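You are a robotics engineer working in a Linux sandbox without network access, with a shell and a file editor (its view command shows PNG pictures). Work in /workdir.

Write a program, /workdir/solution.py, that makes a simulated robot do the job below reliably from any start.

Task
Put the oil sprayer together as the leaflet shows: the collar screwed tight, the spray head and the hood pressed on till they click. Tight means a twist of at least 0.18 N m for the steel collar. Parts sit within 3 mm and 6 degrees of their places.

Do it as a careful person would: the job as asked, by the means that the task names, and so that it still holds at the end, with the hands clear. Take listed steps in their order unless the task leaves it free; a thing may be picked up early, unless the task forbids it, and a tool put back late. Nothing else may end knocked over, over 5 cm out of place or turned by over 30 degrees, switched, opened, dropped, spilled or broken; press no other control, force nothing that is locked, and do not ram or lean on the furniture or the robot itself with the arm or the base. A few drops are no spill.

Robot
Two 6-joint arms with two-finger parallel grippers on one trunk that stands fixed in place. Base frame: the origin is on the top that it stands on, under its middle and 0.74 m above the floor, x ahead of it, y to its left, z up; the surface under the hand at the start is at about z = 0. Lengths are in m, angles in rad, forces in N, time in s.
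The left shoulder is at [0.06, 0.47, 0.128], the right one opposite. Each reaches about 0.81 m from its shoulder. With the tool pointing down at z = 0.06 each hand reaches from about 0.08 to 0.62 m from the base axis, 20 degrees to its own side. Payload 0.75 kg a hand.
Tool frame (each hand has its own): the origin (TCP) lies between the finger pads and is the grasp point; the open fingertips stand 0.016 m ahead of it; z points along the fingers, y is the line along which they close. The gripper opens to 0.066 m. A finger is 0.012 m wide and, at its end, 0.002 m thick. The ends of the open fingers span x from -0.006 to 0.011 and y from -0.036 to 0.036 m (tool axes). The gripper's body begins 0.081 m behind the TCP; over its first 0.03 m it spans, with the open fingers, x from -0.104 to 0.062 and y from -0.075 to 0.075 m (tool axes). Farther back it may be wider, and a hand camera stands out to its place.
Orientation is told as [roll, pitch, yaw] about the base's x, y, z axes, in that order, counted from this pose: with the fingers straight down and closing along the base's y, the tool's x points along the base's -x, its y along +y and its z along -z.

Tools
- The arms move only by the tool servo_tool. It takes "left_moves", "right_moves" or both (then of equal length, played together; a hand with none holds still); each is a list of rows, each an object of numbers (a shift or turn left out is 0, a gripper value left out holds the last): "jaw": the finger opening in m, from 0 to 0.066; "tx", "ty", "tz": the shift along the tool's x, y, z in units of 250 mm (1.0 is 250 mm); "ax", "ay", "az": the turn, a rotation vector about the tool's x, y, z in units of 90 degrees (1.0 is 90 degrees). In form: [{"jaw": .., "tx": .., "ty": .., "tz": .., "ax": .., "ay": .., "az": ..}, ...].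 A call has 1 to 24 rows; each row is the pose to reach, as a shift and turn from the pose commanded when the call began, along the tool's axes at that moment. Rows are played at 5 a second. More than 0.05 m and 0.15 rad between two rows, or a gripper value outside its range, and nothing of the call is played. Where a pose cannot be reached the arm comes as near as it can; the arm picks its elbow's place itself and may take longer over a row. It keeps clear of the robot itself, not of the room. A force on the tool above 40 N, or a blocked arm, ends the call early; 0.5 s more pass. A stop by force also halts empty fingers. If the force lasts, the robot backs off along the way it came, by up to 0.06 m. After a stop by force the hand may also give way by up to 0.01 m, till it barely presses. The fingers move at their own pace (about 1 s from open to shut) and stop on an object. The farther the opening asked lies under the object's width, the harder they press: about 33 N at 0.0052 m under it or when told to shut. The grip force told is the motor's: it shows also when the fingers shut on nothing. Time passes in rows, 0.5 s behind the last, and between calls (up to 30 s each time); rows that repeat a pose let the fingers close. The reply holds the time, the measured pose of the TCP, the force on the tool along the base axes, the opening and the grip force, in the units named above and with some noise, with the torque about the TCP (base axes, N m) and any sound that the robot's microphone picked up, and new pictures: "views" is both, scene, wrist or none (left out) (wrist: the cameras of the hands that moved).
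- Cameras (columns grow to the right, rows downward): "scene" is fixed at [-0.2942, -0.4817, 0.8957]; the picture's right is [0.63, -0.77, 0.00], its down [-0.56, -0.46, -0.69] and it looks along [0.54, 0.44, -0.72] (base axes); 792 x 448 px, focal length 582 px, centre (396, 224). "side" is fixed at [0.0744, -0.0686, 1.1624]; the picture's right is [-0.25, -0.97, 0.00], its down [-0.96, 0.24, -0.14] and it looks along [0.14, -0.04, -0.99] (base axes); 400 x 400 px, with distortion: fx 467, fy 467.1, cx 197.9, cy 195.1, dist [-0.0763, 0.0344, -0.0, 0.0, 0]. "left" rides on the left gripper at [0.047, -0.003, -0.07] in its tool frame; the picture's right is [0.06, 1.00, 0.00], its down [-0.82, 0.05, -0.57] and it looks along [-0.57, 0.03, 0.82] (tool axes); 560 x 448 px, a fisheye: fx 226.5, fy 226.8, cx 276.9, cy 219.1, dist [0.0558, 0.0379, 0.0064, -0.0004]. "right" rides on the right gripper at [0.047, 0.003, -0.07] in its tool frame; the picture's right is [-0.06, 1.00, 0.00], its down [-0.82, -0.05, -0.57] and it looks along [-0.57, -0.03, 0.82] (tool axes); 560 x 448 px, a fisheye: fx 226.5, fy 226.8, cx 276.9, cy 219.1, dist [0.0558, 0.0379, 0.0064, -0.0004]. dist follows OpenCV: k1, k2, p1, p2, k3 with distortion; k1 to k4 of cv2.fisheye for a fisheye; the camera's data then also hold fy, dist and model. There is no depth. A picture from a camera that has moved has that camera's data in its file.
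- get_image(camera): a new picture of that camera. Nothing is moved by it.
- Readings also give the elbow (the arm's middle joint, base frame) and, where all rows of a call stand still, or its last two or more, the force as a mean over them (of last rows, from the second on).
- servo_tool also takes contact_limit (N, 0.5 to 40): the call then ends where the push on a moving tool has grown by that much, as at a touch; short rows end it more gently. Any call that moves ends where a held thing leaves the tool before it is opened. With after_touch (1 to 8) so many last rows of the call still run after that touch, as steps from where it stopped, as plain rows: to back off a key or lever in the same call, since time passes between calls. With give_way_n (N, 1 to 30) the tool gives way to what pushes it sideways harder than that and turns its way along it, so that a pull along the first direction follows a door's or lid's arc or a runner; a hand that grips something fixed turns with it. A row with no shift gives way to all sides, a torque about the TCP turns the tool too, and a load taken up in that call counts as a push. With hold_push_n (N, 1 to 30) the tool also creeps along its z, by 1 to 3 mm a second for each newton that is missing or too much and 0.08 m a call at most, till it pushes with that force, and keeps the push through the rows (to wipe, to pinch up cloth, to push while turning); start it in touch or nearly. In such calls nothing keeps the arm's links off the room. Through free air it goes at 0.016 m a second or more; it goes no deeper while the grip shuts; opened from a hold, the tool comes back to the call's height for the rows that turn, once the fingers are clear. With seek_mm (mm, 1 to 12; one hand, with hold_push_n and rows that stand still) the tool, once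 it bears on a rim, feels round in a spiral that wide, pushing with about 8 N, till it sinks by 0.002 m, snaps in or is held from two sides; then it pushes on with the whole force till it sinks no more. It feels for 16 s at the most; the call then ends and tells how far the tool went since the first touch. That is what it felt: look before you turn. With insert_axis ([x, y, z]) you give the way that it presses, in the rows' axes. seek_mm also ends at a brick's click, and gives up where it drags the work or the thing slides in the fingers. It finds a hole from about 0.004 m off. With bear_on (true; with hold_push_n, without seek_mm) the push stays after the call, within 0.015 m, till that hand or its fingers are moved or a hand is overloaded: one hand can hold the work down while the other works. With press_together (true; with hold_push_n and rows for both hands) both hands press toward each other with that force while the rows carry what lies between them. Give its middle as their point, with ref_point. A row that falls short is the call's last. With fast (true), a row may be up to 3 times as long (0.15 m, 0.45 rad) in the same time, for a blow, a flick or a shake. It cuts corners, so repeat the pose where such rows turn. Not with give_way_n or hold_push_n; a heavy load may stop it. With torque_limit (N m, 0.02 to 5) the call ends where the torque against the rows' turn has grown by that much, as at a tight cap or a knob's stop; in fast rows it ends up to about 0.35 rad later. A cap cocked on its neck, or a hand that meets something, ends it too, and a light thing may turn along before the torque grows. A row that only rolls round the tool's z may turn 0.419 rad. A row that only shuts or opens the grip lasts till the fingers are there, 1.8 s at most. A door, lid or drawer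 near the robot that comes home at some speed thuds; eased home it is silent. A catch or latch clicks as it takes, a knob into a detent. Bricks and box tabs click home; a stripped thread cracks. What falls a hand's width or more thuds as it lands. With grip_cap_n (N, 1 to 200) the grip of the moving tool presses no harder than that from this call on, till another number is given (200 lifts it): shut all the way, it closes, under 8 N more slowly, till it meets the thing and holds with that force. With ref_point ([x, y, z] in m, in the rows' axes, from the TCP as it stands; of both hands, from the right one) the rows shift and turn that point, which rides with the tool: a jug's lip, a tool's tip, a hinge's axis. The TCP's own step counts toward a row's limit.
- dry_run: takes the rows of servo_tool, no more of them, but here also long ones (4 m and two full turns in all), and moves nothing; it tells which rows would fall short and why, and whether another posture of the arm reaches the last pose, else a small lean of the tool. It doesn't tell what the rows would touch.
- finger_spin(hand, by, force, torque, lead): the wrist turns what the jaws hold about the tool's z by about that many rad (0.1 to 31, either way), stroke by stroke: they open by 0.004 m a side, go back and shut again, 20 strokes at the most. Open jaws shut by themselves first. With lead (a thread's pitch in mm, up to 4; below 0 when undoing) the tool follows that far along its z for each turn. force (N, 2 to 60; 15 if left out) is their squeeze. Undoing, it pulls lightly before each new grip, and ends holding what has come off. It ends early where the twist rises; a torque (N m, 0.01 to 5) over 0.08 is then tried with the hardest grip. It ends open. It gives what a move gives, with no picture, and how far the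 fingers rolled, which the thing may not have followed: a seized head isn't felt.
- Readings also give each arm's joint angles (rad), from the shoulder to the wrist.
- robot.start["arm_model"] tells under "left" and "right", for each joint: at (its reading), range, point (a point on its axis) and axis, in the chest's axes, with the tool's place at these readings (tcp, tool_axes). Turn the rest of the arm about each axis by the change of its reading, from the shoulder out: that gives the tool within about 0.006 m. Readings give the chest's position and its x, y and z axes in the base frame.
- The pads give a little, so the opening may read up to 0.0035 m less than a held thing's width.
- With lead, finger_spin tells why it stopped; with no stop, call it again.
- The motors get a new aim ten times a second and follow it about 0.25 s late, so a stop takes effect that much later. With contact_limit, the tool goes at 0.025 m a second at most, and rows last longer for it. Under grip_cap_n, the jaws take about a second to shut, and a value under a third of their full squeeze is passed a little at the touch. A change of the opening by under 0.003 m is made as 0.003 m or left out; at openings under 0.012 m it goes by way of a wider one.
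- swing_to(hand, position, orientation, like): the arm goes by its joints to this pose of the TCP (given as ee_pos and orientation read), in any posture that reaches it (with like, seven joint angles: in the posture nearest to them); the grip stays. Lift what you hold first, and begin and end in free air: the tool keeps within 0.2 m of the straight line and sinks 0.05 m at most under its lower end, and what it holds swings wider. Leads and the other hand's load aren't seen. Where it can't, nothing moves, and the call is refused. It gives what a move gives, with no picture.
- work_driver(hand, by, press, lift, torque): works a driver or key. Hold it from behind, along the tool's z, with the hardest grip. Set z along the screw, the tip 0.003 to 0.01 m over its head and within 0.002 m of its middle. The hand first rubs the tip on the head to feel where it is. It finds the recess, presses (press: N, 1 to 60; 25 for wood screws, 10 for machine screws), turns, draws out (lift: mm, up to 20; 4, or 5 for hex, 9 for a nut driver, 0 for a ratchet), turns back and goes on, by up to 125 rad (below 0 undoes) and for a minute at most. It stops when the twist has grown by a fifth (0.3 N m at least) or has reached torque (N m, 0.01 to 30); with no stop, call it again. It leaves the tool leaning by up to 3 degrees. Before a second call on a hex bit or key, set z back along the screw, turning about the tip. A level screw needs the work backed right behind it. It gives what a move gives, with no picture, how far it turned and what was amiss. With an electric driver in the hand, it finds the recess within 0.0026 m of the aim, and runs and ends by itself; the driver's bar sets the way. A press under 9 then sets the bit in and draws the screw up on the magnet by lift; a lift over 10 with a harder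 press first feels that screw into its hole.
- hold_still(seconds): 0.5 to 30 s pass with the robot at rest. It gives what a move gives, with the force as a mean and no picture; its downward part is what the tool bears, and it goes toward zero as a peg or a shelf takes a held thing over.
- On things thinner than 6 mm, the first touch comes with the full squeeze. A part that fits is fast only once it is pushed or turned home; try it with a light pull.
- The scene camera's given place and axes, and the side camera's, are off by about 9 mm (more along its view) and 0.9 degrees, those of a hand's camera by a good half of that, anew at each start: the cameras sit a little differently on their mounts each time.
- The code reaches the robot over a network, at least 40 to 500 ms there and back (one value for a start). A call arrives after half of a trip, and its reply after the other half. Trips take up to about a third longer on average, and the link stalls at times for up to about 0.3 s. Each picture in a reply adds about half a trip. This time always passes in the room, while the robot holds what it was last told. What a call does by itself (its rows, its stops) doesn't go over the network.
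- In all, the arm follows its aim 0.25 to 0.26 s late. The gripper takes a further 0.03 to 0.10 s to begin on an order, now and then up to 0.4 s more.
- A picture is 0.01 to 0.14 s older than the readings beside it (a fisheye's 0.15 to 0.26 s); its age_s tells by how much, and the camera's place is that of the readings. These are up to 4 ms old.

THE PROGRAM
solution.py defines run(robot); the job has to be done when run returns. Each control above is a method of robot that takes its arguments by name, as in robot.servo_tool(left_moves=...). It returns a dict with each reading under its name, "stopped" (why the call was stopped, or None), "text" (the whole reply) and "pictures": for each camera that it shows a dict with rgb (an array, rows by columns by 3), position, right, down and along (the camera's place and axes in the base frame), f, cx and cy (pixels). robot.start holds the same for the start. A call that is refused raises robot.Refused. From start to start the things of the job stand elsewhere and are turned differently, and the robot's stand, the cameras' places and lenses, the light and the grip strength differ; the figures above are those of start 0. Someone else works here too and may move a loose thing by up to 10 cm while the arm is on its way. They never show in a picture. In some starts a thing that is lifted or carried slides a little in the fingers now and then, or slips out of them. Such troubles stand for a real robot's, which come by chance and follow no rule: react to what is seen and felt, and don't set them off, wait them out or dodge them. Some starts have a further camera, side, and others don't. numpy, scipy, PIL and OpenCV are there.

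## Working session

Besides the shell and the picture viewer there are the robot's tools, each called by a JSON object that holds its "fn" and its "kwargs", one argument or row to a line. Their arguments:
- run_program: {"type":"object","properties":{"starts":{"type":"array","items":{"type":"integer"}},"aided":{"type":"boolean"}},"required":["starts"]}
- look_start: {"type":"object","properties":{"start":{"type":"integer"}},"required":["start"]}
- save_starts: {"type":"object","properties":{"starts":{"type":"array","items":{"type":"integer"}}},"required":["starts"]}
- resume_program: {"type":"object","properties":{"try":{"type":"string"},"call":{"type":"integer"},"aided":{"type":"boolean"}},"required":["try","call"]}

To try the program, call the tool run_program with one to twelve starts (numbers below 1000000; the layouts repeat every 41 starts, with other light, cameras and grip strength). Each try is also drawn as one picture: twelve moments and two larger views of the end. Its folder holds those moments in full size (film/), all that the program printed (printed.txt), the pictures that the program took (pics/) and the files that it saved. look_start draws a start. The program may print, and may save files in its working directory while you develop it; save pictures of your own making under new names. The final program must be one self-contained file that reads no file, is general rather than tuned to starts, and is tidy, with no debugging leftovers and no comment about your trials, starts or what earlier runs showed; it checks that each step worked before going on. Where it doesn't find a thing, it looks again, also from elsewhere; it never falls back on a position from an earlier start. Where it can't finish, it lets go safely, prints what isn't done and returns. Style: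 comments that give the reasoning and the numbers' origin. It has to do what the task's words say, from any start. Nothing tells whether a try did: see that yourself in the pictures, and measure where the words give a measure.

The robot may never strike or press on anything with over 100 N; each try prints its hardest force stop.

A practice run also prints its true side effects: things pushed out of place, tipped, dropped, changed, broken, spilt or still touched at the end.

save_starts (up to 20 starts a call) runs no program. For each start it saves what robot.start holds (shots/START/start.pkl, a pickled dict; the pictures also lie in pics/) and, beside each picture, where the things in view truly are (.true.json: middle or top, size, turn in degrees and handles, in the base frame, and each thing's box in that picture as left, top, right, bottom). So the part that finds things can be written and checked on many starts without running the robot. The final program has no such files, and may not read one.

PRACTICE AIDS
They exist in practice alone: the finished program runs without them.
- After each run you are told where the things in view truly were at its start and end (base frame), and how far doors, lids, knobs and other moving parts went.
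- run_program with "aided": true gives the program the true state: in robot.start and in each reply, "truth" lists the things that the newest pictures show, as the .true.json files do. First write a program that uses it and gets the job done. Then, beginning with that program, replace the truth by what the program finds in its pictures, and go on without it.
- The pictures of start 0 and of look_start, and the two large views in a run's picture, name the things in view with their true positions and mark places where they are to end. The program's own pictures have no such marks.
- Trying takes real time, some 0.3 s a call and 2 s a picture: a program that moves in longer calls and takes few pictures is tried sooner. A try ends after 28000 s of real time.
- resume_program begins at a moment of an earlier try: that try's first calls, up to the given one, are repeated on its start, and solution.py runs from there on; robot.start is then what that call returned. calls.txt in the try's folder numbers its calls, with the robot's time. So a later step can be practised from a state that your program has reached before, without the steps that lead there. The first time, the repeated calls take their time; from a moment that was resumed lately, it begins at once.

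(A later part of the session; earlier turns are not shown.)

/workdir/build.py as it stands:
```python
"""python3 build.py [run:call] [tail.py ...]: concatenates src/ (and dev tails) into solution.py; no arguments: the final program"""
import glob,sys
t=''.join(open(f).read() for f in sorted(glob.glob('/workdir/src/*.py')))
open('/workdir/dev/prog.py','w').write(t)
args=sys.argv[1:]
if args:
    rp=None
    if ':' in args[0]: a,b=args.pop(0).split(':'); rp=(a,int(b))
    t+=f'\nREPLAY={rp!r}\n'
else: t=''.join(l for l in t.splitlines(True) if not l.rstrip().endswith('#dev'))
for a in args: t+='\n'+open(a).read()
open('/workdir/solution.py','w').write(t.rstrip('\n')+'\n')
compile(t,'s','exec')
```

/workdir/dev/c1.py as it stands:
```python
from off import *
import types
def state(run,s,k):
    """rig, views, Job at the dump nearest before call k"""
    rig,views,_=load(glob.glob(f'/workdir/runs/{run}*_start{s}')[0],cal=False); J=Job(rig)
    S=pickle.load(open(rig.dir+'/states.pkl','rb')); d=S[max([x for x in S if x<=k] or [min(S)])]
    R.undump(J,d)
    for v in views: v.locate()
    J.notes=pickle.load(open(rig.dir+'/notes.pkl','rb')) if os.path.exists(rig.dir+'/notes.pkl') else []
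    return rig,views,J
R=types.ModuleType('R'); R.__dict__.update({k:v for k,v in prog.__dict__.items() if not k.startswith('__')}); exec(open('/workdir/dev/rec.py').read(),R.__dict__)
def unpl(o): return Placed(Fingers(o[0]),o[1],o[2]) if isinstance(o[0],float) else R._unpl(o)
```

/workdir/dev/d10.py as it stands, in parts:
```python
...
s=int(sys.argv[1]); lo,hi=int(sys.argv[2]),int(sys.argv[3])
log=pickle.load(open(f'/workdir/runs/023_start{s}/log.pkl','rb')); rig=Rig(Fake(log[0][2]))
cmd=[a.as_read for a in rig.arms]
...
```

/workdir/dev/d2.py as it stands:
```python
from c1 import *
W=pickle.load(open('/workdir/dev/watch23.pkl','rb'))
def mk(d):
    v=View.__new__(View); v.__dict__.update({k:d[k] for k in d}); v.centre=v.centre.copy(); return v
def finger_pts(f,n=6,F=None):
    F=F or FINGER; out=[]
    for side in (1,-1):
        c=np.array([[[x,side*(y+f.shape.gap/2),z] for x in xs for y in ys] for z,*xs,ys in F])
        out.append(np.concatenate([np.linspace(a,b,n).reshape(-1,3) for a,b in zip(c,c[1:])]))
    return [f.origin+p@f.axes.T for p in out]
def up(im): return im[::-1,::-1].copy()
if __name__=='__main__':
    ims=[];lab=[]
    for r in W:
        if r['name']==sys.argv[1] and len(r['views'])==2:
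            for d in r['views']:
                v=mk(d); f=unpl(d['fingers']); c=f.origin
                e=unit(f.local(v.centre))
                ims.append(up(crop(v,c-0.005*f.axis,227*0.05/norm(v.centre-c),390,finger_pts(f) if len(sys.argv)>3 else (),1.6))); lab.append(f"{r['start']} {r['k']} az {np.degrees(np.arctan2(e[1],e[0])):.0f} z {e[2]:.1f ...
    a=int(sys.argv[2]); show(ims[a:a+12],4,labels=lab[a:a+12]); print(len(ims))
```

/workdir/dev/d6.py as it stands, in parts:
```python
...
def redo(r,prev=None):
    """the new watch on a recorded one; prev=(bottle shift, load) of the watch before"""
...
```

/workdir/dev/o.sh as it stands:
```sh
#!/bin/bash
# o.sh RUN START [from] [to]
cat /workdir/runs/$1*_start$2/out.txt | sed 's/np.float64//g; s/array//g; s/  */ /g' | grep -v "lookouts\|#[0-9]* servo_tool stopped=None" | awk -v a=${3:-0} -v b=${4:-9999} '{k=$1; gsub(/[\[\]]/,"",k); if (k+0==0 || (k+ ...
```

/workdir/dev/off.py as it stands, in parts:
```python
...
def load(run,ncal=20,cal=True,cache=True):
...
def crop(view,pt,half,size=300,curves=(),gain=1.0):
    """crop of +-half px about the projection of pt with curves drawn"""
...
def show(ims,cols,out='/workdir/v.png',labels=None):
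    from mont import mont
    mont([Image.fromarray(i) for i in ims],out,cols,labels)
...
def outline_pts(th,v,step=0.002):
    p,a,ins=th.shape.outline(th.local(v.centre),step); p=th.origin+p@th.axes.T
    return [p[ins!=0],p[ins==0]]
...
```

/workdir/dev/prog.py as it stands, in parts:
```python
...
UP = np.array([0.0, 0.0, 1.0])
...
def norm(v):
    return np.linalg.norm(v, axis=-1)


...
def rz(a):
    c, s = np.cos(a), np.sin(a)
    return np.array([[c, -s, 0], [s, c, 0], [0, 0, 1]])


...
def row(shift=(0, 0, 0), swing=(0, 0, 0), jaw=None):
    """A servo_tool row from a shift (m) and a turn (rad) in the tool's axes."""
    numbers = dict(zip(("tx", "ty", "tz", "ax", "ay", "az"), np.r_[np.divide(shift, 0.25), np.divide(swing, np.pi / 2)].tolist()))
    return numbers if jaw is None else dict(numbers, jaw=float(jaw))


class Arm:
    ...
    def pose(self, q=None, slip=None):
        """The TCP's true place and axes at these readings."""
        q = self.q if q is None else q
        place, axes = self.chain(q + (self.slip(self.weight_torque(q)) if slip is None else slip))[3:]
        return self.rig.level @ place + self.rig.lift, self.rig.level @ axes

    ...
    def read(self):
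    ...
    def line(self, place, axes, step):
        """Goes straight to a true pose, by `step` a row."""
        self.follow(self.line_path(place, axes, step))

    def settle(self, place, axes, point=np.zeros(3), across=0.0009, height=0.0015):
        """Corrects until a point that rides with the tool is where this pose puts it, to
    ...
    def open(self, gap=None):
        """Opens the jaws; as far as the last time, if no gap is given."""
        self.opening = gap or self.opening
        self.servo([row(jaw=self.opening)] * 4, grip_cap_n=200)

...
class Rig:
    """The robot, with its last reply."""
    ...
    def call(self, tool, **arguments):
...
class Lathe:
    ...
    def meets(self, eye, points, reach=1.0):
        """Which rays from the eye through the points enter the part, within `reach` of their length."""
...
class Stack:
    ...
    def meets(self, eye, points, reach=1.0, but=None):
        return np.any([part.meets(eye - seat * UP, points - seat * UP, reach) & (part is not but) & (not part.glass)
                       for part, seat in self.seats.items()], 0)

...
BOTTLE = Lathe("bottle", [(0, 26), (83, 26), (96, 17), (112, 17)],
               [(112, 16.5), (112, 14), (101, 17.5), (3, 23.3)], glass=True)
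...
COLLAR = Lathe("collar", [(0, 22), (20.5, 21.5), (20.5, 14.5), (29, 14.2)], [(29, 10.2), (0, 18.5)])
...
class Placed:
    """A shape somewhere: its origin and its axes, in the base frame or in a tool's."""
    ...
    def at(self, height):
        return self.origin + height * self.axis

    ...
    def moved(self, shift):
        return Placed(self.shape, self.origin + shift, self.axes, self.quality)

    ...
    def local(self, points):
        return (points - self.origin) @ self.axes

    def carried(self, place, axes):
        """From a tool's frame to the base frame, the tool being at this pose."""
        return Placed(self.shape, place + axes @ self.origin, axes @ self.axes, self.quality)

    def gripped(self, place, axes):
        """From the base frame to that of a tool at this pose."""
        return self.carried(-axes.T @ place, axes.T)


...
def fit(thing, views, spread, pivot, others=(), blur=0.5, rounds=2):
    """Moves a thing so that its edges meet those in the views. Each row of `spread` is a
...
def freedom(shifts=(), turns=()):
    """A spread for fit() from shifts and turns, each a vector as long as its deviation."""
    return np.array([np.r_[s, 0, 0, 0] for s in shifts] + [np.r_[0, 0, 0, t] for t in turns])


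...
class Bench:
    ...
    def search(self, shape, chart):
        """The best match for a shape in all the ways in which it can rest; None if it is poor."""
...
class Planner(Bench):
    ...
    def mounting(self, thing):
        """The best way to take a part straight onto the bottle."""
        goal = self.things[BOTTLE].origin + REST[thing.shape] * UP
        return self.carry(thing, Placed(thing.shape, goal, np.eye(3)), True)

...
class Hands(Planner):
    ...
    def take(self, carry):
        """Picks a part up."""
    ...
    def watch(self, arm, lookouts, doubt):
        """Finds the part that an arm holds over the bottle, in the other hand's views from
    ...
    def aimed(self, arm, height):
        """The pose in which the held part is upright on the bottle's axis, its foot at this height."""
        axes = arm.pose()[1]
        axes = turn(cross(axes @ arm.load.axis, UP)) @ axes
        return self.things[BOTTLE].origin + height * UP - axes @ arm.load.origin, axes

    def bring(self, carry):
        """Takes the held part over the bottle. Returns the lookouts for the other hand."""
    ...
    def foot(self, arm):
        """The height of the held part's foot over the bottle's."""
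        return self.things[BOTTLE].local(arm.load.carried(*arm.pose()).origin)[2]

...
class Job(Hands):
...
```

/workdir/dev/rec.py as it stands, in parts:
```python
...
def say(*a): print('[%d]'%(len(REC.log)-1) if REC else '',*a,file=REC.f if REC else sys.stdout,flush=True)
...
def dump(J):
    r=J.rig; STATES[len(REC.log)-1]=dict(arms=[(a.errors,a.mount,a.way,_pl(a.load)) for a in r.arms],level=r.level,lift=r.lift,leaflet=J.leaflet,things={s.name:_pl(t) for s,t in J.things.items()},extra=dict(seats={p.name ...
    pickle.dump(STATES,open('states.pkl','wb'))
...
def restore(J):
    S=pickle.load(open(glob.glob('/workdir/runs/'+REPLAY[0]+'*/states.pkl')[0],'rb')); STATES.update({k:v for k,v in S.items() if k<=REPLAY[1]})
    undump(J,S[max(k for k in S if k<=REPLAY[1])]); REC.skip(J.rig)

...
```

View /workdir/v.png

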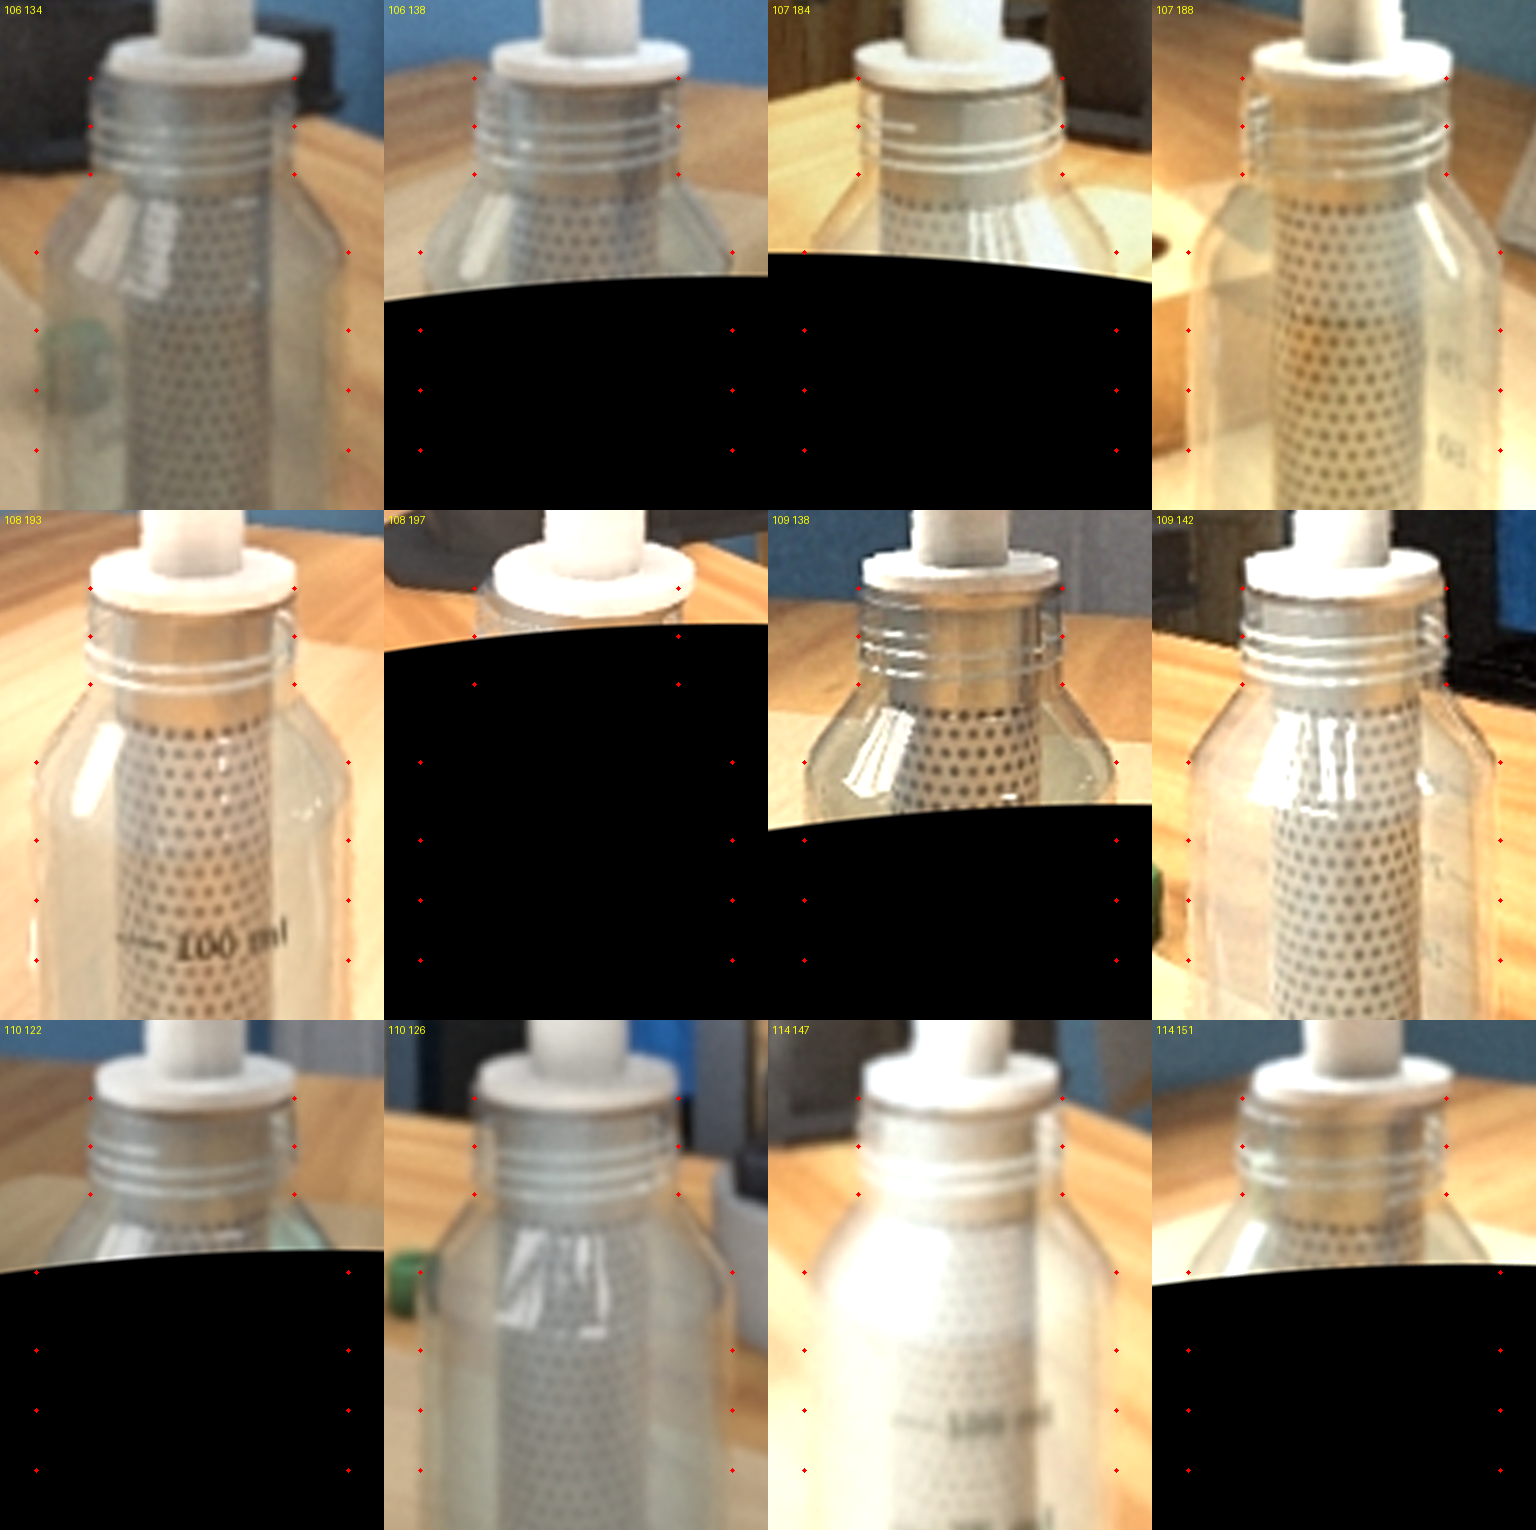

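```bash
cd /workdir && cat > dev/t10.py <<'E'
class Low(Stack):
    def outline(s,eye,step):
        p,a,i=BOTTLE.outline(eye,step); k=~s.meets(eye,p)&(p[:,2]>0.06); return p[k],a[k],i[k]
def where(J,arm): return np.round(J.things[BOTTLE].local(arm.load.carried(*arm.pose()).origin)*1000,1)
def prepare(J):
    carry=J.mounting(J.things[COLLAR]); arm=carry.arm
    J.take(carry); lookouts=J.bring(carry); return arm,lookouts
def align(J,arm,lookouts):
    J.watch(arm,lookouts,0.003); b=J.things[BOTTLE]
    g=fit(Placed(Low(b.shape.seats),b.origin,b.axes),J.last_views,freedom(0.0012*np.eye(3)[:2]),b.at(0.112))
    say('glass',g.quality,(g.origin-b.origin)*1000,'tilt in tool',np.degrees(arm.load.axis[:2])); J.things[BOTTLE]=b.moved(g.origin-b.origin)
def shifted(J,arm,h,o):
    p,a=J.aimed(arm,h); return p+np.r_[o,0]/1000,a
@recorded
def run(robot):
    J=Job(Rig(robot)); restore(J)
    arm,lookouts=prepare(J); align(J,arm,lookouts)
    arm.line(*J.aimed(arm,0.148),0.004); arm.line(*J.aimed(arm,0.136),0.003); arm.line(*J.aimed(arm,0.121),0.004)
    for o in [(0,0),(1,0),(-1,0),(0,1),(0,-1),(2,0),(-2,0),(0,2),(0,-2),(3,0),(-3,0),(0,3),(0,-3)]:
        arm.line(*shifted(J,arm,0.121,o),0.004); arm.settle(*shifted(J,arm,0.120,o),arm.load.origin,0.0006)
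        a=where(J,arm)
        ax=arm.pose()[1].T@-UP
        r=J.rig.call('servo_tool',**{arm.name+'_moves':[row()]*12},hold_push_n=2,insert_axis=ax.tolist())
        say(o,a,'->',where(J,arm),arm.force,r['stopped'],r['time_s']); 
        if o==(0,0): say(r['text'])
        arm.line(*shifted(J,arm,0.121,o),0.004)
    arm.line(*J.aimed(arm,0.156),0.006); align(J,arm,lookouts[::-1])
E
python3 build.py 023_start107:169 dev/rec.py dev/t10.py
```

```text
(no output)
```

{"fn": "resume_program", "kwargs": {
  "try": "023_start107",
  "call": 169
}}

```text
start 107: the program ran to its end; ended at 695 s after 101 calls; force stops 0; side effects: os collar is still touched; picture: runs/024_start107/film.png
truly, at the start (base frame, m): glass sprayer bottle middle [0.215, -0.097, 0.068], turned 100.0 degrees; steel filter tube middle [0.335, 0.203, 0.059], turned -30.0 degrees; white spray pump middle [0.326, 0.156, 0.023], turned -33.0 degrees; steel collar middle [0.35, 0.072, 0.027], turned -146.0 degrees; green spray head middle [0.131, -0.089, 0.022], turned 63.0 degrees; pale green hood middle [0.326, -0.201, 0.032], turned -147.0 degrees; drying block middle [0.258, 0.165, 0.032], turned -90.0 degrees; small maple board middle [0.258, 0.0, 0.006], turned -90.0 degrees; oil sprayer leaflet middle [0.524, -0.036, 0.133], turned -92.0 degrees
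truly, at the end (base frame, m): glass sprayer bottle middle [0.248, -0.003, 0.121], turned 102.0 degrees; steel filter tube middle [0.248, -0.003, 0.132], turned -79.0 degrees; white spray pump middle [0.248, -0.003, 0.152], turned 156.0 degrees; steel collar middle [0.248, -0.003, 0.184], turned -40.0 degrees; green spray head middle [0.131, -0.089, 0.022], turned 63.0 degrees; pale green hood middle [0.326, -0.201, 0.032], turned -147.0 degrees; small maple board middle [0.258, 0.0, 0.006], turned -90.0 degrees; drying block middle [0.258, 0.165, 0.032], turned -90.0 degrees; oil sprayer leaflet middle [0.524, -0.036, 0.133], turned -92.0 degrees
```

```bash
cd /workdir && W=400 dev/o.sh 024 107
```

```text
[173] down collar q 0.21 [-1. -0. 1.3] tilt 0.0
[175] down collar q 0.23 [-0.1 -0.2 -0.3] tilt 0.0
[178] gripped left p [347.1 73.8 38.7] gap 42.2
[182] over bottle q 0.16 [ 0.7 -3.1 0. ] tilt 0.0
[185] sight bottle q 0.17 [-0.3 -0.2 -1.3] tilt 0.0
[189] sight bottle q 0.15 [-0.9 0.6 -0.7] tilt 0.0
[189] fingers [ 0.4 -1.2 0.2]
[189] watch2 collar q 0.18 [-0. -0.5 -1.6] tilt 2.5
[189] glass 0.123008296 [-0.0259 1.5736 0. ] tilt in tool [-7.5246 -0.2718]
[196] (0, 0) [ -0.3 -0.3 119.8] -> [ 0.8 -1.9 107.2] [ 3.1 -9.1 5.7] None 532.4
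[196] time_s: 532.4
left_ee_pos: [0.2468, -0.0151, 0.1436]
left_orientation: [0.086, -0.145, -1.616]
left_force: [3.1, -9.1, 5.7]
left_mean force: [2.96, -8.97, 4.35]
left_wrist_torque: [0.42, 0.1, 0.05]
left_finger_gap: 0.0422
left_grasp_force: 32.9
left_joint angles: [1.211, 0.468, 0.0, 1.197, -0.023, 1.311, -0.396]
left_elbow: [0.1262, 0.2942, 0.3692]
right_ee_pos: [0.184, -0.0755, 0.2104]
right_orientation: [-0.595, -1.508, 1.667]
right_force: [-0.4, 1.7, -1.1]
right_mean force: [-0.38, 1.27, -0.4]
right_wrist_torque: [-0.09, 0.06, -0.04]
right_finger_gap: 0.0659
right_grasp_force: 0.1
right_joint angles: [1.442, -0.164, 0.0, 2.524, 0.525, -0.805, -0.398]
right_elbow: [0.0608, -0.4599, 0.4338]
left joints allow a turn about the tool's z of: [2.618, -3.316]
chest position: [0.0001, 0.0, 0.1281]
chest axes: [[1.0, 0.0, 0.0], [0.0, 1.0, 0.0], [0.0, 0.0, 1.0]]
[200] (1, 0) [ 1.3 -0.2 120.7] -> [ 2.6 -1.4 110.5] [ 6.8 -15.5 11.2] None 541.6
[207] settle failed [-0.7179 0.4613 -1.3831 11.1202 7.1882 -2.5251]
[208] (-1, 0) [ -1.5 -0.3 119.9] -> [ -0.6 -1.3 106.3] [ 2.1 -7.2 5.7] None 556.8
[214] (0, 1) [ -0.1 1.1 120.6] -> [ 1.4 -0.5 105.9] [-0.3 -3.8 1.3] None 569.0
[220] (0, -1) [ 0.4 -1. 120.6] -> [ 1.9 -2.4 106.7] [ 1.9 -8.7 4.7] None 581.1
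[226] (2, 0) [ 1.9 0.1 120.9] -> [ 2.5 -1.5 106.4] [ 1.9 -4.3 4.2] None 593.0
[230] (-2, 0) [ -1.7 0. 119.6] -> [ -1.4 0. 104.8] [ 2.9 -7.1 4. ] None 602.1
[234] (0, 2) [ -0.1 2.2 121.3] -> [ 0.4 0.4 109.6] [ 2.7 -8.4 4.1] None 611.3
[239] (0, -2) [ 0.1 -1.9 121. ] -> [ 0.5 -2.6 105.7] [ 0.7 -4. 1.6] None 621.8
[245] (3, 0) [ 2.9 0. 119.1] -> [ 4.5 -0.8 105.3] [ 2.4 -5.8 3.3] None 634.1
[250] (-3, 0) [ -3.3 -0.2 121.1] -> [ -3.1 -1.3 106.6] [ 4.1 -9.9 3.9] None 644.9
[257] settle failed [-0.5559 -0.1733 0.3925 4.3931 0.222 -2.0762]
[258] (0, 3) [ 0.5 3.1 120. ] -> [ 1.2 1.5 107.4] [ 2.1 -8. 4.2] None 660.1
[263] (0, -3) [ 0.2 -3.3 120.2] -> [ 1.5 -4.2 104.7] [ 2.5 -8.2 3.1] None 670.9
[266] sight bottle q 0.05 [ 2. -1.3 -0.2] tilt 0.0
[270] sight bottle q 0.04 [ 0.5 0.4 -2.8] tilt 0.0
[270] fingers [ 2.4 -3.5 0.5]
[270] watch2 collar q 0.21 [-0. 0.9 1.4] tilt 2.6
[270] glass 0.050879303 [-0.395 -0.8127 0. ] tilt in tool [-10.0989 -0.4046]
[270] real time 414
```

```bash
cd /workdir && cat > dev/t11.py <<'E'
exec(open('/workdir/dev/t10.py').read().split('@recorded')[0])
def untwist(J,arm,by=-0.5):
    p,a=arm.pose(); c=arm.load.carried(p,a).origin
    for s in (0.33,0.66,1): arm.line(c+rz(by*s)@(p-c)+0.0015*s*UP,rz(by*s)@a,0.004)
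    arm.line(c+rz(by)@(p-c)+0.015*UP,rz(by)@a,0.004); say('lifted',arm.force); arm.line(p+0.016*UP,a,0.004)
@recorded
def run(robot):
    J=Job(Rig(robot)); restore(J)
    arm,lookouts=prepare(J); dump(J)
    for o,how in [((0,0),'line'),((3,0),'seek'),((0,-3),'seek'),((-3,0),'seek'),((0,3),'seek'),((2,0),'line'),((-2,0),'line'),((0,2),'line'),((0,-2),'line')]:
        lookouts=lookouts[::-1]; align(J,arm,lookouts)
        arm.line(*J.aimed(arm,0.136),0.004); arm.line(*shifted(J,arm,0.121,o),0.004); arm.settle(*shifted(J,arm,0.120,o),arm.load.origin,0.0006)
        a=where(J,arm); t=J.rig.reply['time_s']
        if how=='seek':
            ax=arm.pose()[1].T@-UP
            r=J.rig.call('servo_tool',**{arm.name+'_moves':[row()]*4},hold_push_n=4,insert_axis=ax.tolist(),seek_mm=4)
            say(r['text'][:r['text'].find('time_s')],r['text'][r['text'].find('chest axes')+60:])
        else: arm.line(*shifted(J,arm,0.1045,o),0.003); r=J.rig.reply
        say('RESULT',how,o,a,'->',where(J,arm),arm.force,r['stopped'],round(r['time_s']-t,1))
        if J.foot(arm)<0.109: untwist(J,arm)
        arm.line(*J.aimed(arm,0.156),0.006)
E
python3 build.py 023_start107:169 dev/rec.py dev/t11.py
```

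```text
(no output)
```

{"fn": "resume_program", "kwargs": {
  "try": "023_start107",
  "call": 169
}}

```text
start 107: the program ran to its end; ended at 896 s after 146 calls; force stops 0; side effects: os collar is still touched; picture: runs/025_start107/film.png
truly, at the start (base frame, m): glass sprayer bottle middle [0.215, -0.097, 0.068], turned 100.0 degrees; steel filter tube middle [0.335, 0.203, 0.059], turned -30.0 degrees; white spray pump middle [0.326, 0.156, 0.023], turned -33.0 degrees; steel collar middle [0.35, 0.072, 0.027], turned -146.0 degrees; green spray head middle [0.131, -0.089, 0.022], turned 63.0 degrees; pale green hood middle [0.326, -0.201, 0.032], turned -147.0 degrees; drying block middle [0.258, 0.165, 0.032], turned -90.0 degrees; small maple board middle [0.258, 0.0, 0.006], turned -90.0 degrees; oil sprayer leaflet middle [0.524, -0.036, 0.133], turned -92.0 degrees
truly, at the end (base frame, m): glass sprayer bottle middle [0.253, -0.028, 0.142], turned 105.0 degrees; steel filter tube middle [0.253, -0.027, 0.153], turned -75.0 degrees; white spray pump middle [0.254, -0.025, 0.172], turned 150.0 degrees; steel collar middle [0.254, -0.022, 0.204], turned -45.0 degrees; green spray head middle [0.131, -0.089, 0.022], turned 63.0 degrees; pale green hood middle [0.326, -0.201, 0.032], turned -147.0 degrees; small maple board middle [0.258, 0.0, 0.006], turned -90.0 degrees; oil sprayer leaflet middle [0.524, -0.036, 0.133], turned -92.0 degrees; drying block middle [0.258, 0.165, 0.032], turned -90.0 degrees
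```

```bash
cd /workdir && W=300 dev/o.sh 025 107
```

```text
[173] down collar q 0.20 [-0.7 -0. 1.3] tilt 0.0
[175] down collar q 0.22 [-0.2 -0.2 -0.1] tilt 0.0
[178] gripped left p [347.6 73.6 38.1] gap 42.2
[182] over bottle q 0.18 [ 0.3 -3.1 0. ] tilt 0.0
[185] sight bottle q 0.15 [-0.7 0.5 -0.8] tilt 0.0
[189] sight bottle q 0.17 [ 0. 0. -1.3] tilt 0.0
[189] fingers [ 0. -0.8 0. ]
[189] watch2 collar q 0.22 [ 0.3 -0.3 -1. ] tilt 1.5
[189] glass 0.13935731 [0.0742 1.5287 0. ] tilt in tool [-8.479 -0.184]
[193] RESULT line (0, 0) [ -0.2 0.1 119.7] -> [ 0.1 -0.2 104.2] [ 0.1 1.9 -2.1] None 2.5
[197] lifted [ 0.8 -0.5 -2.4]
[200] sight bottle q 0.19 [ 0.6 0.4 -1.2] tilt 0.0
[204] sight bottle q 0.19 [-1.4 0.9 -0.5] tilt 0.0
[204] fingers [0.2 0.4 0. ]
[204] watch2 collar q 0.13 [0. 1. 0.1] tilt 3.0
[204] glass 0.17349854 [-0.4176 -0.7832 0. ] tilt in tool [-11.4 -0.2431]
[208] 0.0, 1.0]]
[208] RESULT seek (3, 0) [ 3. -0. 120.8] -> [ 7.9 -4. 113.1] [-8.7 13.4 10. ] None 18.0
[210] sight bottle q 0.11 [-0.6 0.4 -0.7] tilt 0.0
[214] sight bottle q 0.12 [ 1.1 0.8 -1.6] tilt 0.0
[214] fingers [ 1.1 0.1 -0.7]
[214] watch2 collar q 0.21 [ 0. -0.3 0.7] tilt 0.5
[214] glass 0.13346832 [-0.2824 0.1947 0. ] tilt in tool [-10.9563 -0.5225]
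[217] #217 servo_tool stopped=stopped in row 4 (left hand): it sank and bears again, or is held from two sides; the commanded pose is now the measured one {'the left tool went since the first touch': [0.0013, 0.0012, -0.0055]}
[217] 0]]
stopped in row 4 (left hand): it sank and bears again, or is held from two sides; the commanded pose is now the measured one
[217] RESULT seek (0, -3) [ 0.3 -3.2 119.2] -> [ 2.7 -4.4 104.6] [-0.2 0.2 -1. ] stopped in row 4 (left hand): it sank and bears again, or is held from two sides; the commanded pose is now the measured one 7.9
[221] lifted [ 3. -3. 1.7]
[224] sight bottle q 0.16 [ 1.7 1.2 -1.1] tilt 0.0
[228] sight bottle q 0.16 [ 1.7 -1.1 0.2] tilt 0.0
[228] fingers [ 2.7 -2.4 1.2]
[228] watch2 collar q 0.19 [ 0.4 -0.1 -1. ] tilt 2.5
[228] glass 0.13533871 [0.2329 1.5992 0. ] tilt in tool [-13.2891 -1.4077]
[234] 0.0, 1.0]]
[234] RESULT seek (-3, 0) [ -2.7 0.3 119. ] -> [ -6.5 -3.4 112. ] [ 5.6 -9.9 9.7] None 18.4
[236] sight bottle q 0.15 [-1.7 1.1 -1.2] tilt 0.0
[240] sight bottle q 0.20 [-0.5 -0.4 -1.8] tilt 0.0
[240] fingers [-0.6 -1. -0.6]
[240] watch2 collar q 0.28 [0.2 1. 2.7] tilt 1.7
[240] glass 0.15410675 [1.7608 1.0696 0. ] tilt in tool [-14.8393 -1.8156]
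[243] #243 servo_tool stopped=stopped in row 4 (left hand): it sank and bears again, or is held from two sides; the commanded pose is now the measured one {'the left tool went since the first touch': [0.0022, -0.0038, -0.0124]}
[243] 0]]
stopped in row 4 (left hand): it sank and bears again, or is held from two sides; the commanded pose is now the measured one
[243] RESULT seek (0, 3) [ 0.1 3.1 120. ] -> [ 4. -3.7 103.1] [ 1.7 -4.9 1.1] stopped in row 4 (left hand): it sank and bears again, or is held from two sides; the commanded pose is now the measured one 17.4
[247] lifted [ 4.2 -8.8 -0.4]
[250] sight bottle q 0.04 [-2.5 -1.8 3.8] tilt 0.0
[254] sight bottle q 0.04 [ 1.4 -1. 1.9] tilt 0.0
[254] fingers [-0.6 -6.8 3.4]
[254] watch2 collar q 0.09 [-0.1 0.4 -1.1] tilt 2.4
[254] glass 0.068188936 [-0.0188 0.018 0. ] tilt in tool [-17.1232 -1.8163]
[259] RESULT line (2, 0) [ 1.9 0.4 119.8] -> [ 1.6 -2.3 105. ] [-1.1 1.8 -5.3] None 2.6
[263] lifted [ 0.5 -2.8 -2.8]
[266] sight bottle q 0.04 [ 2.4 -1.7 4.8] tilt 0.0
[270] sight bottle q 0.04 [-1.3 -1. 5.9] tilt 0.0
[270] fingers [ 1.7 -5.9 7.4]
[270] watch2 collar q 0.16 [-0. 0.6 4.4] tilt 1.4
[270] glass 0.044522982 [-0.4825 -0.5345 0. ] tilt in tool [-18.364 -1.4195]
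[275] RESULT line (-2, 0) [ -2.2 0.5 119.9] -> [ -0.6 -1.7 105.1] [ 3. -7.9 0.2] None 2.7
[279] lifted [ 1.7 -5.7 -1.3]
[282] sight bottle q 0.04 [-2.2 -1.7 -1.5] tilt 0.0
[286] sight bottle q 0.04 [-1.3 1. 4. ] tilt 0.0
[286] fingers [-0.5 -1.8 4.6]
[286] watch2 collar q 0.10 [0.3 2.7 0.9] tilt 1.6
[286] glass 0.02027181 [ 1.1712 -1.6487 0. ] tilt in tool [-19.8547 -1.3528]
[293] settle failed [ 0.5272 0.17 -0.5495 9.5768 -5.7963 1.5047]
[294] RESULT line (0, 2) [ -0.6 1.9 120.6] -> [ 0. 4.7 101.7] [ 1.3 -4. -1.8] None 2.6
[298] lifted [ 6.1 -15. 2.4]
[301] sight bottle q 0.03 [ 0.5 -0.4 3.3] tilt 0.0
[305] sight bottle q 0.04 [1.3 1. 3.3] tilt 0.0
[305] fingers [ 2.1 -1.2 4.2]
[305] watch2 collar q 0.08 [-0.2 -2. -2.4] tilt 1.2
[305] glass 0.03937604 [-0.2779 -0.2629 0. ] tilt in tool [-21.0024 -1.4416]
[309] RESULT line (0, -2) [ 0.1 -1.9 120.5] -> [ -1.7 -2.3 104.9] [ 0.7 -3.1 -2.2] None 2.6
[313] lifted [ 5.4 -11.1 1.9]
[315] real time 800
```

```bash
cd /workdir/dev; cat > d13.py <<'E'
from d6 import *
ims=[];lab=[];prev=None
for r in W:
    if r['name']=='collar' and r['start']==114:
        views,f,b,seen,shift,q=redo(r,prev); prev=(shift,seen.gripped(f.origin,f.axes))
        for v in views:
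            ims.append(up(crop(v,seen.at(0.005),227*0.042/norm(v.centre-seen.origin),500,[np.concatenate(outline_pts(seen,v,0.002)),np.concatenate(outline_pts(b,v,0.002))],1.1))); lab.append(f"{r['start']} {r['k']} {seen.quality:.2f}")
show(ims,3,labels=lab)
for n in ('filter tube','pump'): print(n,[(r['start'],len(r['views']),round(float(r['seen'][3]),2)) for r in W if r['name']==n])
E
python3 d13.py
```

```text
filter tube [(106, 2, 0.15), (106, 1, 0.07), (107, 2, 0.17), (107, 1, 0.17), (108, 2, 0.17), (108, 1, 0.25), (108, 2, 0.18), (108, 1, 0.17), (109, 2, 0.16), (109, 1, 0.13), (110, 2, 0.19), (110, 1, 0.16), (111, 2, 0.18), (111, 1, 0.19), (112, 2, 0.18), (112, 1, 0.18), (114, 2, 0.21), (114, 1, 0.11), (114, 2, 0.19), (114, 1, 0.21), (115, 2, 0.13), (115, 1, 0.19), (116, 2, 0.16), (116, 1, 0.12), (116, 2, 0.13), (116, 1, 0.21), (116, 2, 0.16), (116, 1, 0.11), (117, 2, 0.15), (117, 1, 0.17)]
pump [(106, 2, 0.19), (106, 1, 0.17), (107, 2, 0.18), (107, 1, 0.13), (108, 2, 0.27), (108, 1, 0.31), (109, 2, 0.24), (109, 1, 0.25), (110, 2, 0.24), (110, 1, 0.23), (111, 2, 0.25), (111, 1, 0.24), (112, 2, 0.18), (112, 1, 0.16), (114, 2, 0.2), (114, 1, 0.2), (115, 2, 0.23), (115, 1, 0.19), (116, 2, 0.15), (116, 1, 0.15), (117, 2, 0.19), (117, 1, 0.14)]
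```

View /workdir/v.png

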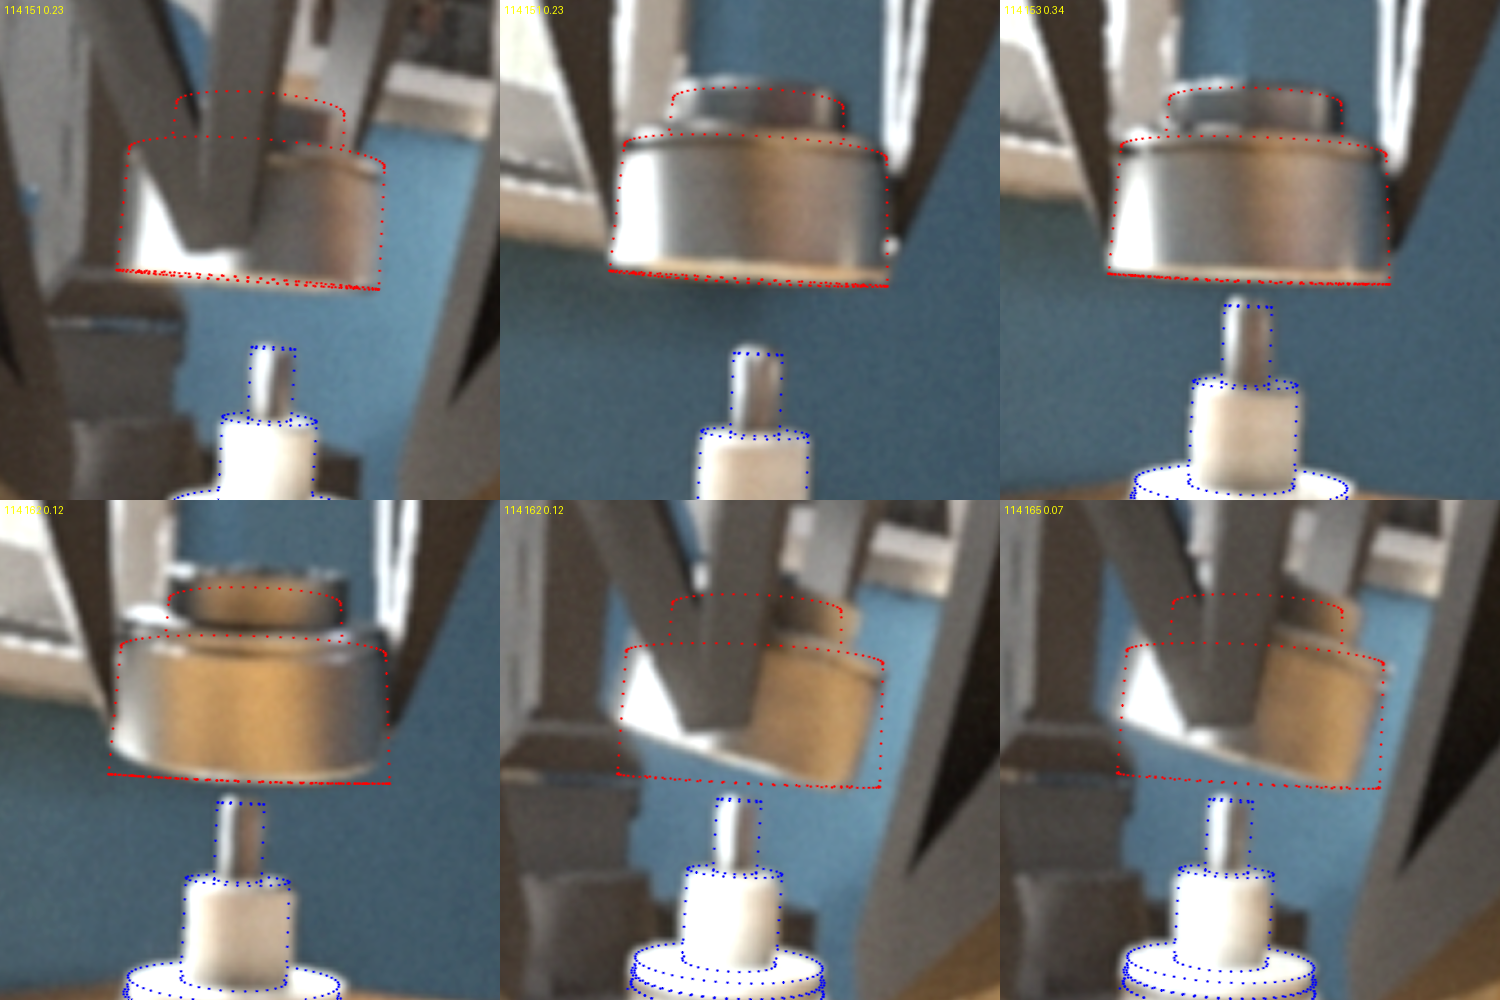

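```bash
cd /workdir; grep -h "confirm" runs/022_start*/out.txt | awk '{$1="";print}' | sort | cut -c1-60 | awk '{printf "%s; ", $0} END {print ""}' | sed 's/confirm//g; s/tilt 0.0//g; s/  */ /g'; echo; for s in 106 107 108 109 110 111 112 114 115 116 117; do python3 - <<E
import re
L=open('runs/023_start$s/out.txt').read().splitlines(); out=[];part=None
for i,l in enumerate(L):
    m=re.search(r'mount (.*) cost',l)
    if m: part=m.group(1)[:6]
    if 'over bottle' in l: out.append(part+' over '+l.split()[4])
    if 'sight' in l and i and ('lower' in L[i-1] or 'press' in L[i-1] or 'snap' in L[i-1]) and not (i+2<len(L) and 'watch' in L[i+2]): out.append('after '+l.split()[4])
print($s,' '.join(out))
E
done
```

```text
 collar q 0.15 [-0. 0. 0.8] ; collar q 0.16 [0. 0. 0.3] ; collar q 0.16 [0.8 0.7 0.5] ; collar q 0.17 [-0.8 -0.4 0.3] ; collar q 0.18 [ 1. -0.4 0.8] ; collar q 0.19 [-0.7 -0.8 0.6] ; filter tube q 0.10 [ 0.6 -0.2 -3.5] ; filter tube q 0.15 [-0.3 0.1 0. ] ; filter tube q 0.15 [-0.3 0.1 0.4] ; filter tube q 0.15 [-0.6 -1.1 -0.5] ; filter tube q 0.18 [-0.6 0.2 0. ] ; filter tube q 0.28 [-1.1 -1.7 0.4] ; hood q 0.16 [0.2 0.3 0.5] ; hood q 0.18 [ 0.2 -0.9 0.7] ; hood q 0.19 [-0. 0. -0.6] ; hood q 0.20 [-0.3 0.4 -0.2] ; hood q 0.23 [ 0.8 -0.3 0.8] ; hood q 0.24 [ 0.8 -1.1 0.9] ; pump q 0.18 [0.5 0.7 0.3] ; pump q 0.19 [ 0.3 -0.2 -0.7] ; pump q 0.20 [ 1.4 -0.3 0. ] ; pump q 0.21 [-0. 0. -0.8] ; pump q 0.23 [1. 0.6 0.1] ; pump q 0.29 [ 0.8 0.3 -0.2] ; spray head q 0.16 [ 0.2 0.3 -0.3] ; spray head q 0.16 [-1.3 -1.1 0.7] ; spray head q 0.18 [0. 0. 0.3] ; spray head q 0.22 [-0.2 0.3 -0.4] ; spray head q 0.23 [-0.2 0.3 -0. ] ; spray head q 0.30 [0.6 0.7 0.3] ; 

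106 filter over 0.11 after 0.12 pump over 0.42 after 0.12 collar over 0.16 after 0.18 spray  over 0.16 after 0.15 hood over 0.17 after 0.21
107 filter over 0.16 after 0.18 pump over 0.16 after 0.09 collar over 0.17 collar over 0.16 after 0.19 spray  over 0.18 hood over 0.16 after 0.24
108 filter over 0.12 after 0.09 pump over 0.00 after 0.17 collar over 0.10 after 0.15 spray  over 0.17 after 0.15 hood over 0.16 after 0.19
109 filter over 0.14 after 0.19 pump over 0.32 after 0.18 collar over 0.19 after 0.16 spray  over 0.16 after 0.15 hood over 0.17 after 0.18
110 filter over 0.14 after 0.11 pump over 0.00 after 0.19 collar over 0.08 after 0.15 spray  over 0.15 after 0.13 hood over 0.20 after 0.22
111 filter over 0.16 after 0.12 pump over 0.25 after 0.17 collar over 0.12 after 0.17 spray  over 0.17 after 0.20 hood over 0.16 after 0.25
112 filter over 0.10 after 0.19 pump over 0.19 after 0.14 collar over 0.11 after 0.14 spray  over 0.15 after 0.12 hood over 0.17 after 0.07
114 filter over 0.10 after 0.15 pump over 0.00 after 0.15 collar over 0.12 after 0.07
115 filter over 0.14 after 0.12 pump over 0.23 after 0.13 collar over 0.11 after 0.18 spray  over 0.32 after 0.18 hood over 0.15 after 0.15
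116 filter over 0.11 pump over 0.37 after 0.14 collar over 0.12 after 0.20 spray  over 0.18 after 0.03 hood over 0.18 after 0.21
117 filter over 0.10 after 0.15 pump over 0.00 after 0.11 collar over 0.17 after 0.15 spray  over 0.17 after 0.11 hood over 0.24 after 0.18
```

```bash
cd /workdir/dev; cat > d14.py <<'E'
"""later surveys: merits of all ways for parts that are absent from the table"""
from c1 import *
import gc
def surveys(views):
    ks=[v.k for v in views]; out=[]; i=0
    while i<len(views):
        j=i
        while j+1<len(views) and views[j+1].k-views[j].k<=4 and j-i<19 and views[j+1].gap>0.06: j+=1
        if j-i>=17 and views[i].gap>0.06: out.append(views[i:j+1]); i=j+1
        else: i+=1
    return out
if __name__=='__main__':
  for run,s in [('022',x) for x in range(100,106)]+[('023',x) for x in (107,108,109,111,112,114,116)]:
    try: rig,views,J=state(run,s,9999)
    except Exception as e: print(run,s,e); continue
    print(run,s,[(g[0].k,g[-1].k,len(g)) for g in surveys(views)],sorted(pickle.load(open(rig.dir+'/states.pkl','rb'))))
    del rig,views,J; gc.collect()
E
python3 d14.py
```

```text
022 100 [(4, 44, 20)] [46, 61, 92, 121, 132, 175, 189, 223, 263, 294, 324]
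022 101 [(4, 44, 20)] [46, 60, 87, 116, 145, 188, 215, 246]
022 102 [(4, 44, 20)] [46, 86, 124, 162, 189, 217, 244, 286, 319, 330, 373, 404]
022 103 [(4, 44, 20)] [46, 61, 88, 99, 143, 170, 198, 248, 276, 286, 327, 352]
022 104 [(4, 44, 20)] [46, 61, 101, 130, 159, 210, 251, 280]
022 105 [(4, 44, 20)] [46, 61, 91, 130, 161, 204, 206, 247, 312, 342]
023 107 [(6, 46, 20)] [48, 63, 94, 124, 169, 234, 285, 313, 357, 391, 396, 437, 469]
023 108 [(6, 46, 20)] [48, 62, 104, 150, 177, 206, 266, 296, 331]
023 109 [(6, 46, 20)] [48, 62, 93, 123, 154, 200, 230, 235, 278, 306]
023 111 [(6, 46, 20)] [48, 58, 101, 115, 147, 177, 206, 252, 280, 310]
023 112 [(6, 46, 20)] [48, 62, 96, 126, 158, 203, 230, 260, 306]
023 114 [(6, 46, 20), (303, 339, 18), (523, 559, 18)] [48, 62, 97, 132, 171, 217, 257, 297, 341, 345, 389, 429, 469, 472, 513, 516, 561]
023 116 [(6, 46, 20)] [48, 65, 115, 162, 190, 196, 237, 266, 309, 338, 382, 409]
```

```bash
cd /workdir/dev; cat > d15.py <<'E'
"""saves the later surveys (views, state before, state after)"""
from c1 import *
import gc
os.makedirs('/workdir/dev/sv',exist_ok=True)
for d in sorted(glob.glob('/workdir/runs/02[23]_start*')):
    run,s=os.path.basename(d).split('_start')
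    if not os.path.exists(d+'/log.pkl'): continue
    L=open(d+'/out.txt').read().splitlines()
    tr=[(int(l[1:l.index(']')]),l) for l in L if 'TROUBLE' in l]; ks=sorted({int(l[1:l.index(']')]) for l in L if '] search ' in l})
    if len(ks)<2: continue
    rig,views,J=state(run,s,9999); S=pickle.load(open(d+'/states.pkl','rb'))
    for k in ks[1:]:
        t=max([x for x in tr if x[0]<k]); vs=[v for v in views if t[0]<v.k<=k][-20:]
        print(run,s,k,len(vs),t[1],'| seats',S[t[0]]['extra']['seats'])
        pickle.dump(dict(views=[dict(k=v.k,rgb=v.rgb,focal=v.focal,middle=v.middle,dist=v.dist,gap=v.gap,tcp=v.tcp,tool=v.tool,centre=v.centre,axes=v.axes) for v in vs],before=S[t[0]],after=S.get(k),start=dict(rig.log[0][2],pictures={}),why=t[1]),open(f'sv/{s}_{k}.pkl','wb'))
    del rig,views,J; gc.collect()
E
python3 d15.py
```

```text
022 100 175 17 [132] TROUBLE the collar is not between the fingers | seats {'filter tube': 0.02, 'pump': 0.027}
022 102 86 17 [46] TROUBLE the pump was not found | seats {}
022 102 124 16 [86] TROUBLE the pump was not found | seats {}
022 102 162 16 [124] TROUBLE the pump was not found | seats {}
022 102 373 17 [330] TROUBLE the hood is not between the fingers | seats {'filter tube': 0.02, 'pump': 0.027, 'collar': 0.0985, 'spray head': 0.1355}
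022 103 143 17 [99] TROUBLE the right arm was stopped: stopped in row 6 (right hand): the held thing left the tool; the commanded pose is now the measured one | seats {'filter tube': 0.02}
022 103 327 16 [286] TROUBLE the hood is not between the fingers | seats {'filter tube': 0.02, 'pump': 0.027, 'collar': 0.0985, 'spray head': 0.1355}
022 105 247 17 [206] TROUBLE the right arm was stopped: out of reach | seats {'filter tube': 0.02, 'pump': 0.027, 'collar': 0.0985}
023 107 169 17 [124] TROUBLE the bottle is not seen with the pump on it | seats {'filter tube': 0.02, 'pump': 0.027}
023 107 285 16 [234] TROUBLE the collar does not go in | seats {'filter tube': 0.02, 'pump': 0.027}
023 107 437 16 [396] TROUBLE the hood is not where it was | seats {'filter tube': 0.02, 'pump': 0.027, 'collar': 0.0985, 'spray head': 0.1355}
023 108 150 17 [104] TROUBLE the bottle is not seen with the filter tube on it | seats {'filter tube': 0.02}
023 109 278 17 [235] TROUBLE the hood is not where it was | seats {'filter tube': 0.02, 'pump': 0.027, 'collar': 0.0985, 'spray head': 0.1355}
023 111 101 17 [58] TROUBLE the right arm was stopped in row 5 (right hand): the held thing left the tool | seats {}
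023 112 306 17 [260] TROUBLE the bottle is not seen with the hood on it | seats {'filter tube': 0.02, 'pump': 0.027, 'collar': 0.0985, 'spray head': 0.1355, 'hood': 0.1195}
023 114 217 17 [171] TROUBLE the bottle is not seen with the collar on it | seats {'filter tube': 0.02, 'pump': 0.027, 'collar': 0.1045}
023 114 257 16 [217] TROUBLE there is no place to work on the bottle | seats {'filter tube': 0.02, 'pump': 0.027}
023 114 297 16 [257] TROUBLE there is no place to work on the bottle | seats {'filter tube': 0.02, 'pump': 0.027}
023 114 341 18 [297] TROUBLE there is no place to work on the bottle | seats {'filter tube': 0.02, 'pump': 0.027}
023 114 389 17 [345] TROUBLE the bottle is not where it was | seats {'filter tube': 0.02, 'pump': 0.027, 'collar': 0.1055}
023 114 429 16 [389] TROUBLE there is no place to work on the bottle | seats {'filter tube': 0.02, 'pump': 0.027}
023 114 469 16 [429] TROUBLE there is no place to work on the bottle | seats {'filter tube': 0.02, 'pump': 0.027}
023 114 513 16 [472] TROUBLE the bottle is not where it was | seats {'filter tube': 0.02, 'pump': 0.027, 'collar': 0.1055}
023 114 561 18 [516] TROUBLE the bottle is not where it was | seats {'filter tube': 0.02, 'pump': 0.027, 'collar': 0.1055}
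023 116 162 17 [115] TROUBLE the filter tube has slipped | seats {}
023 116 237 16 [196] TROUBLE the collar is not where it was | seats {'filter tube': 0.02, 'pump': 0.027}
023 116 382 16 [338] TROUBLE the bottle is not seen with the spray head on it | seats {'filter tube': 0.02, 'pump': 0.027, 'collar': 0.0985, 'spray head': 0.1355}
```

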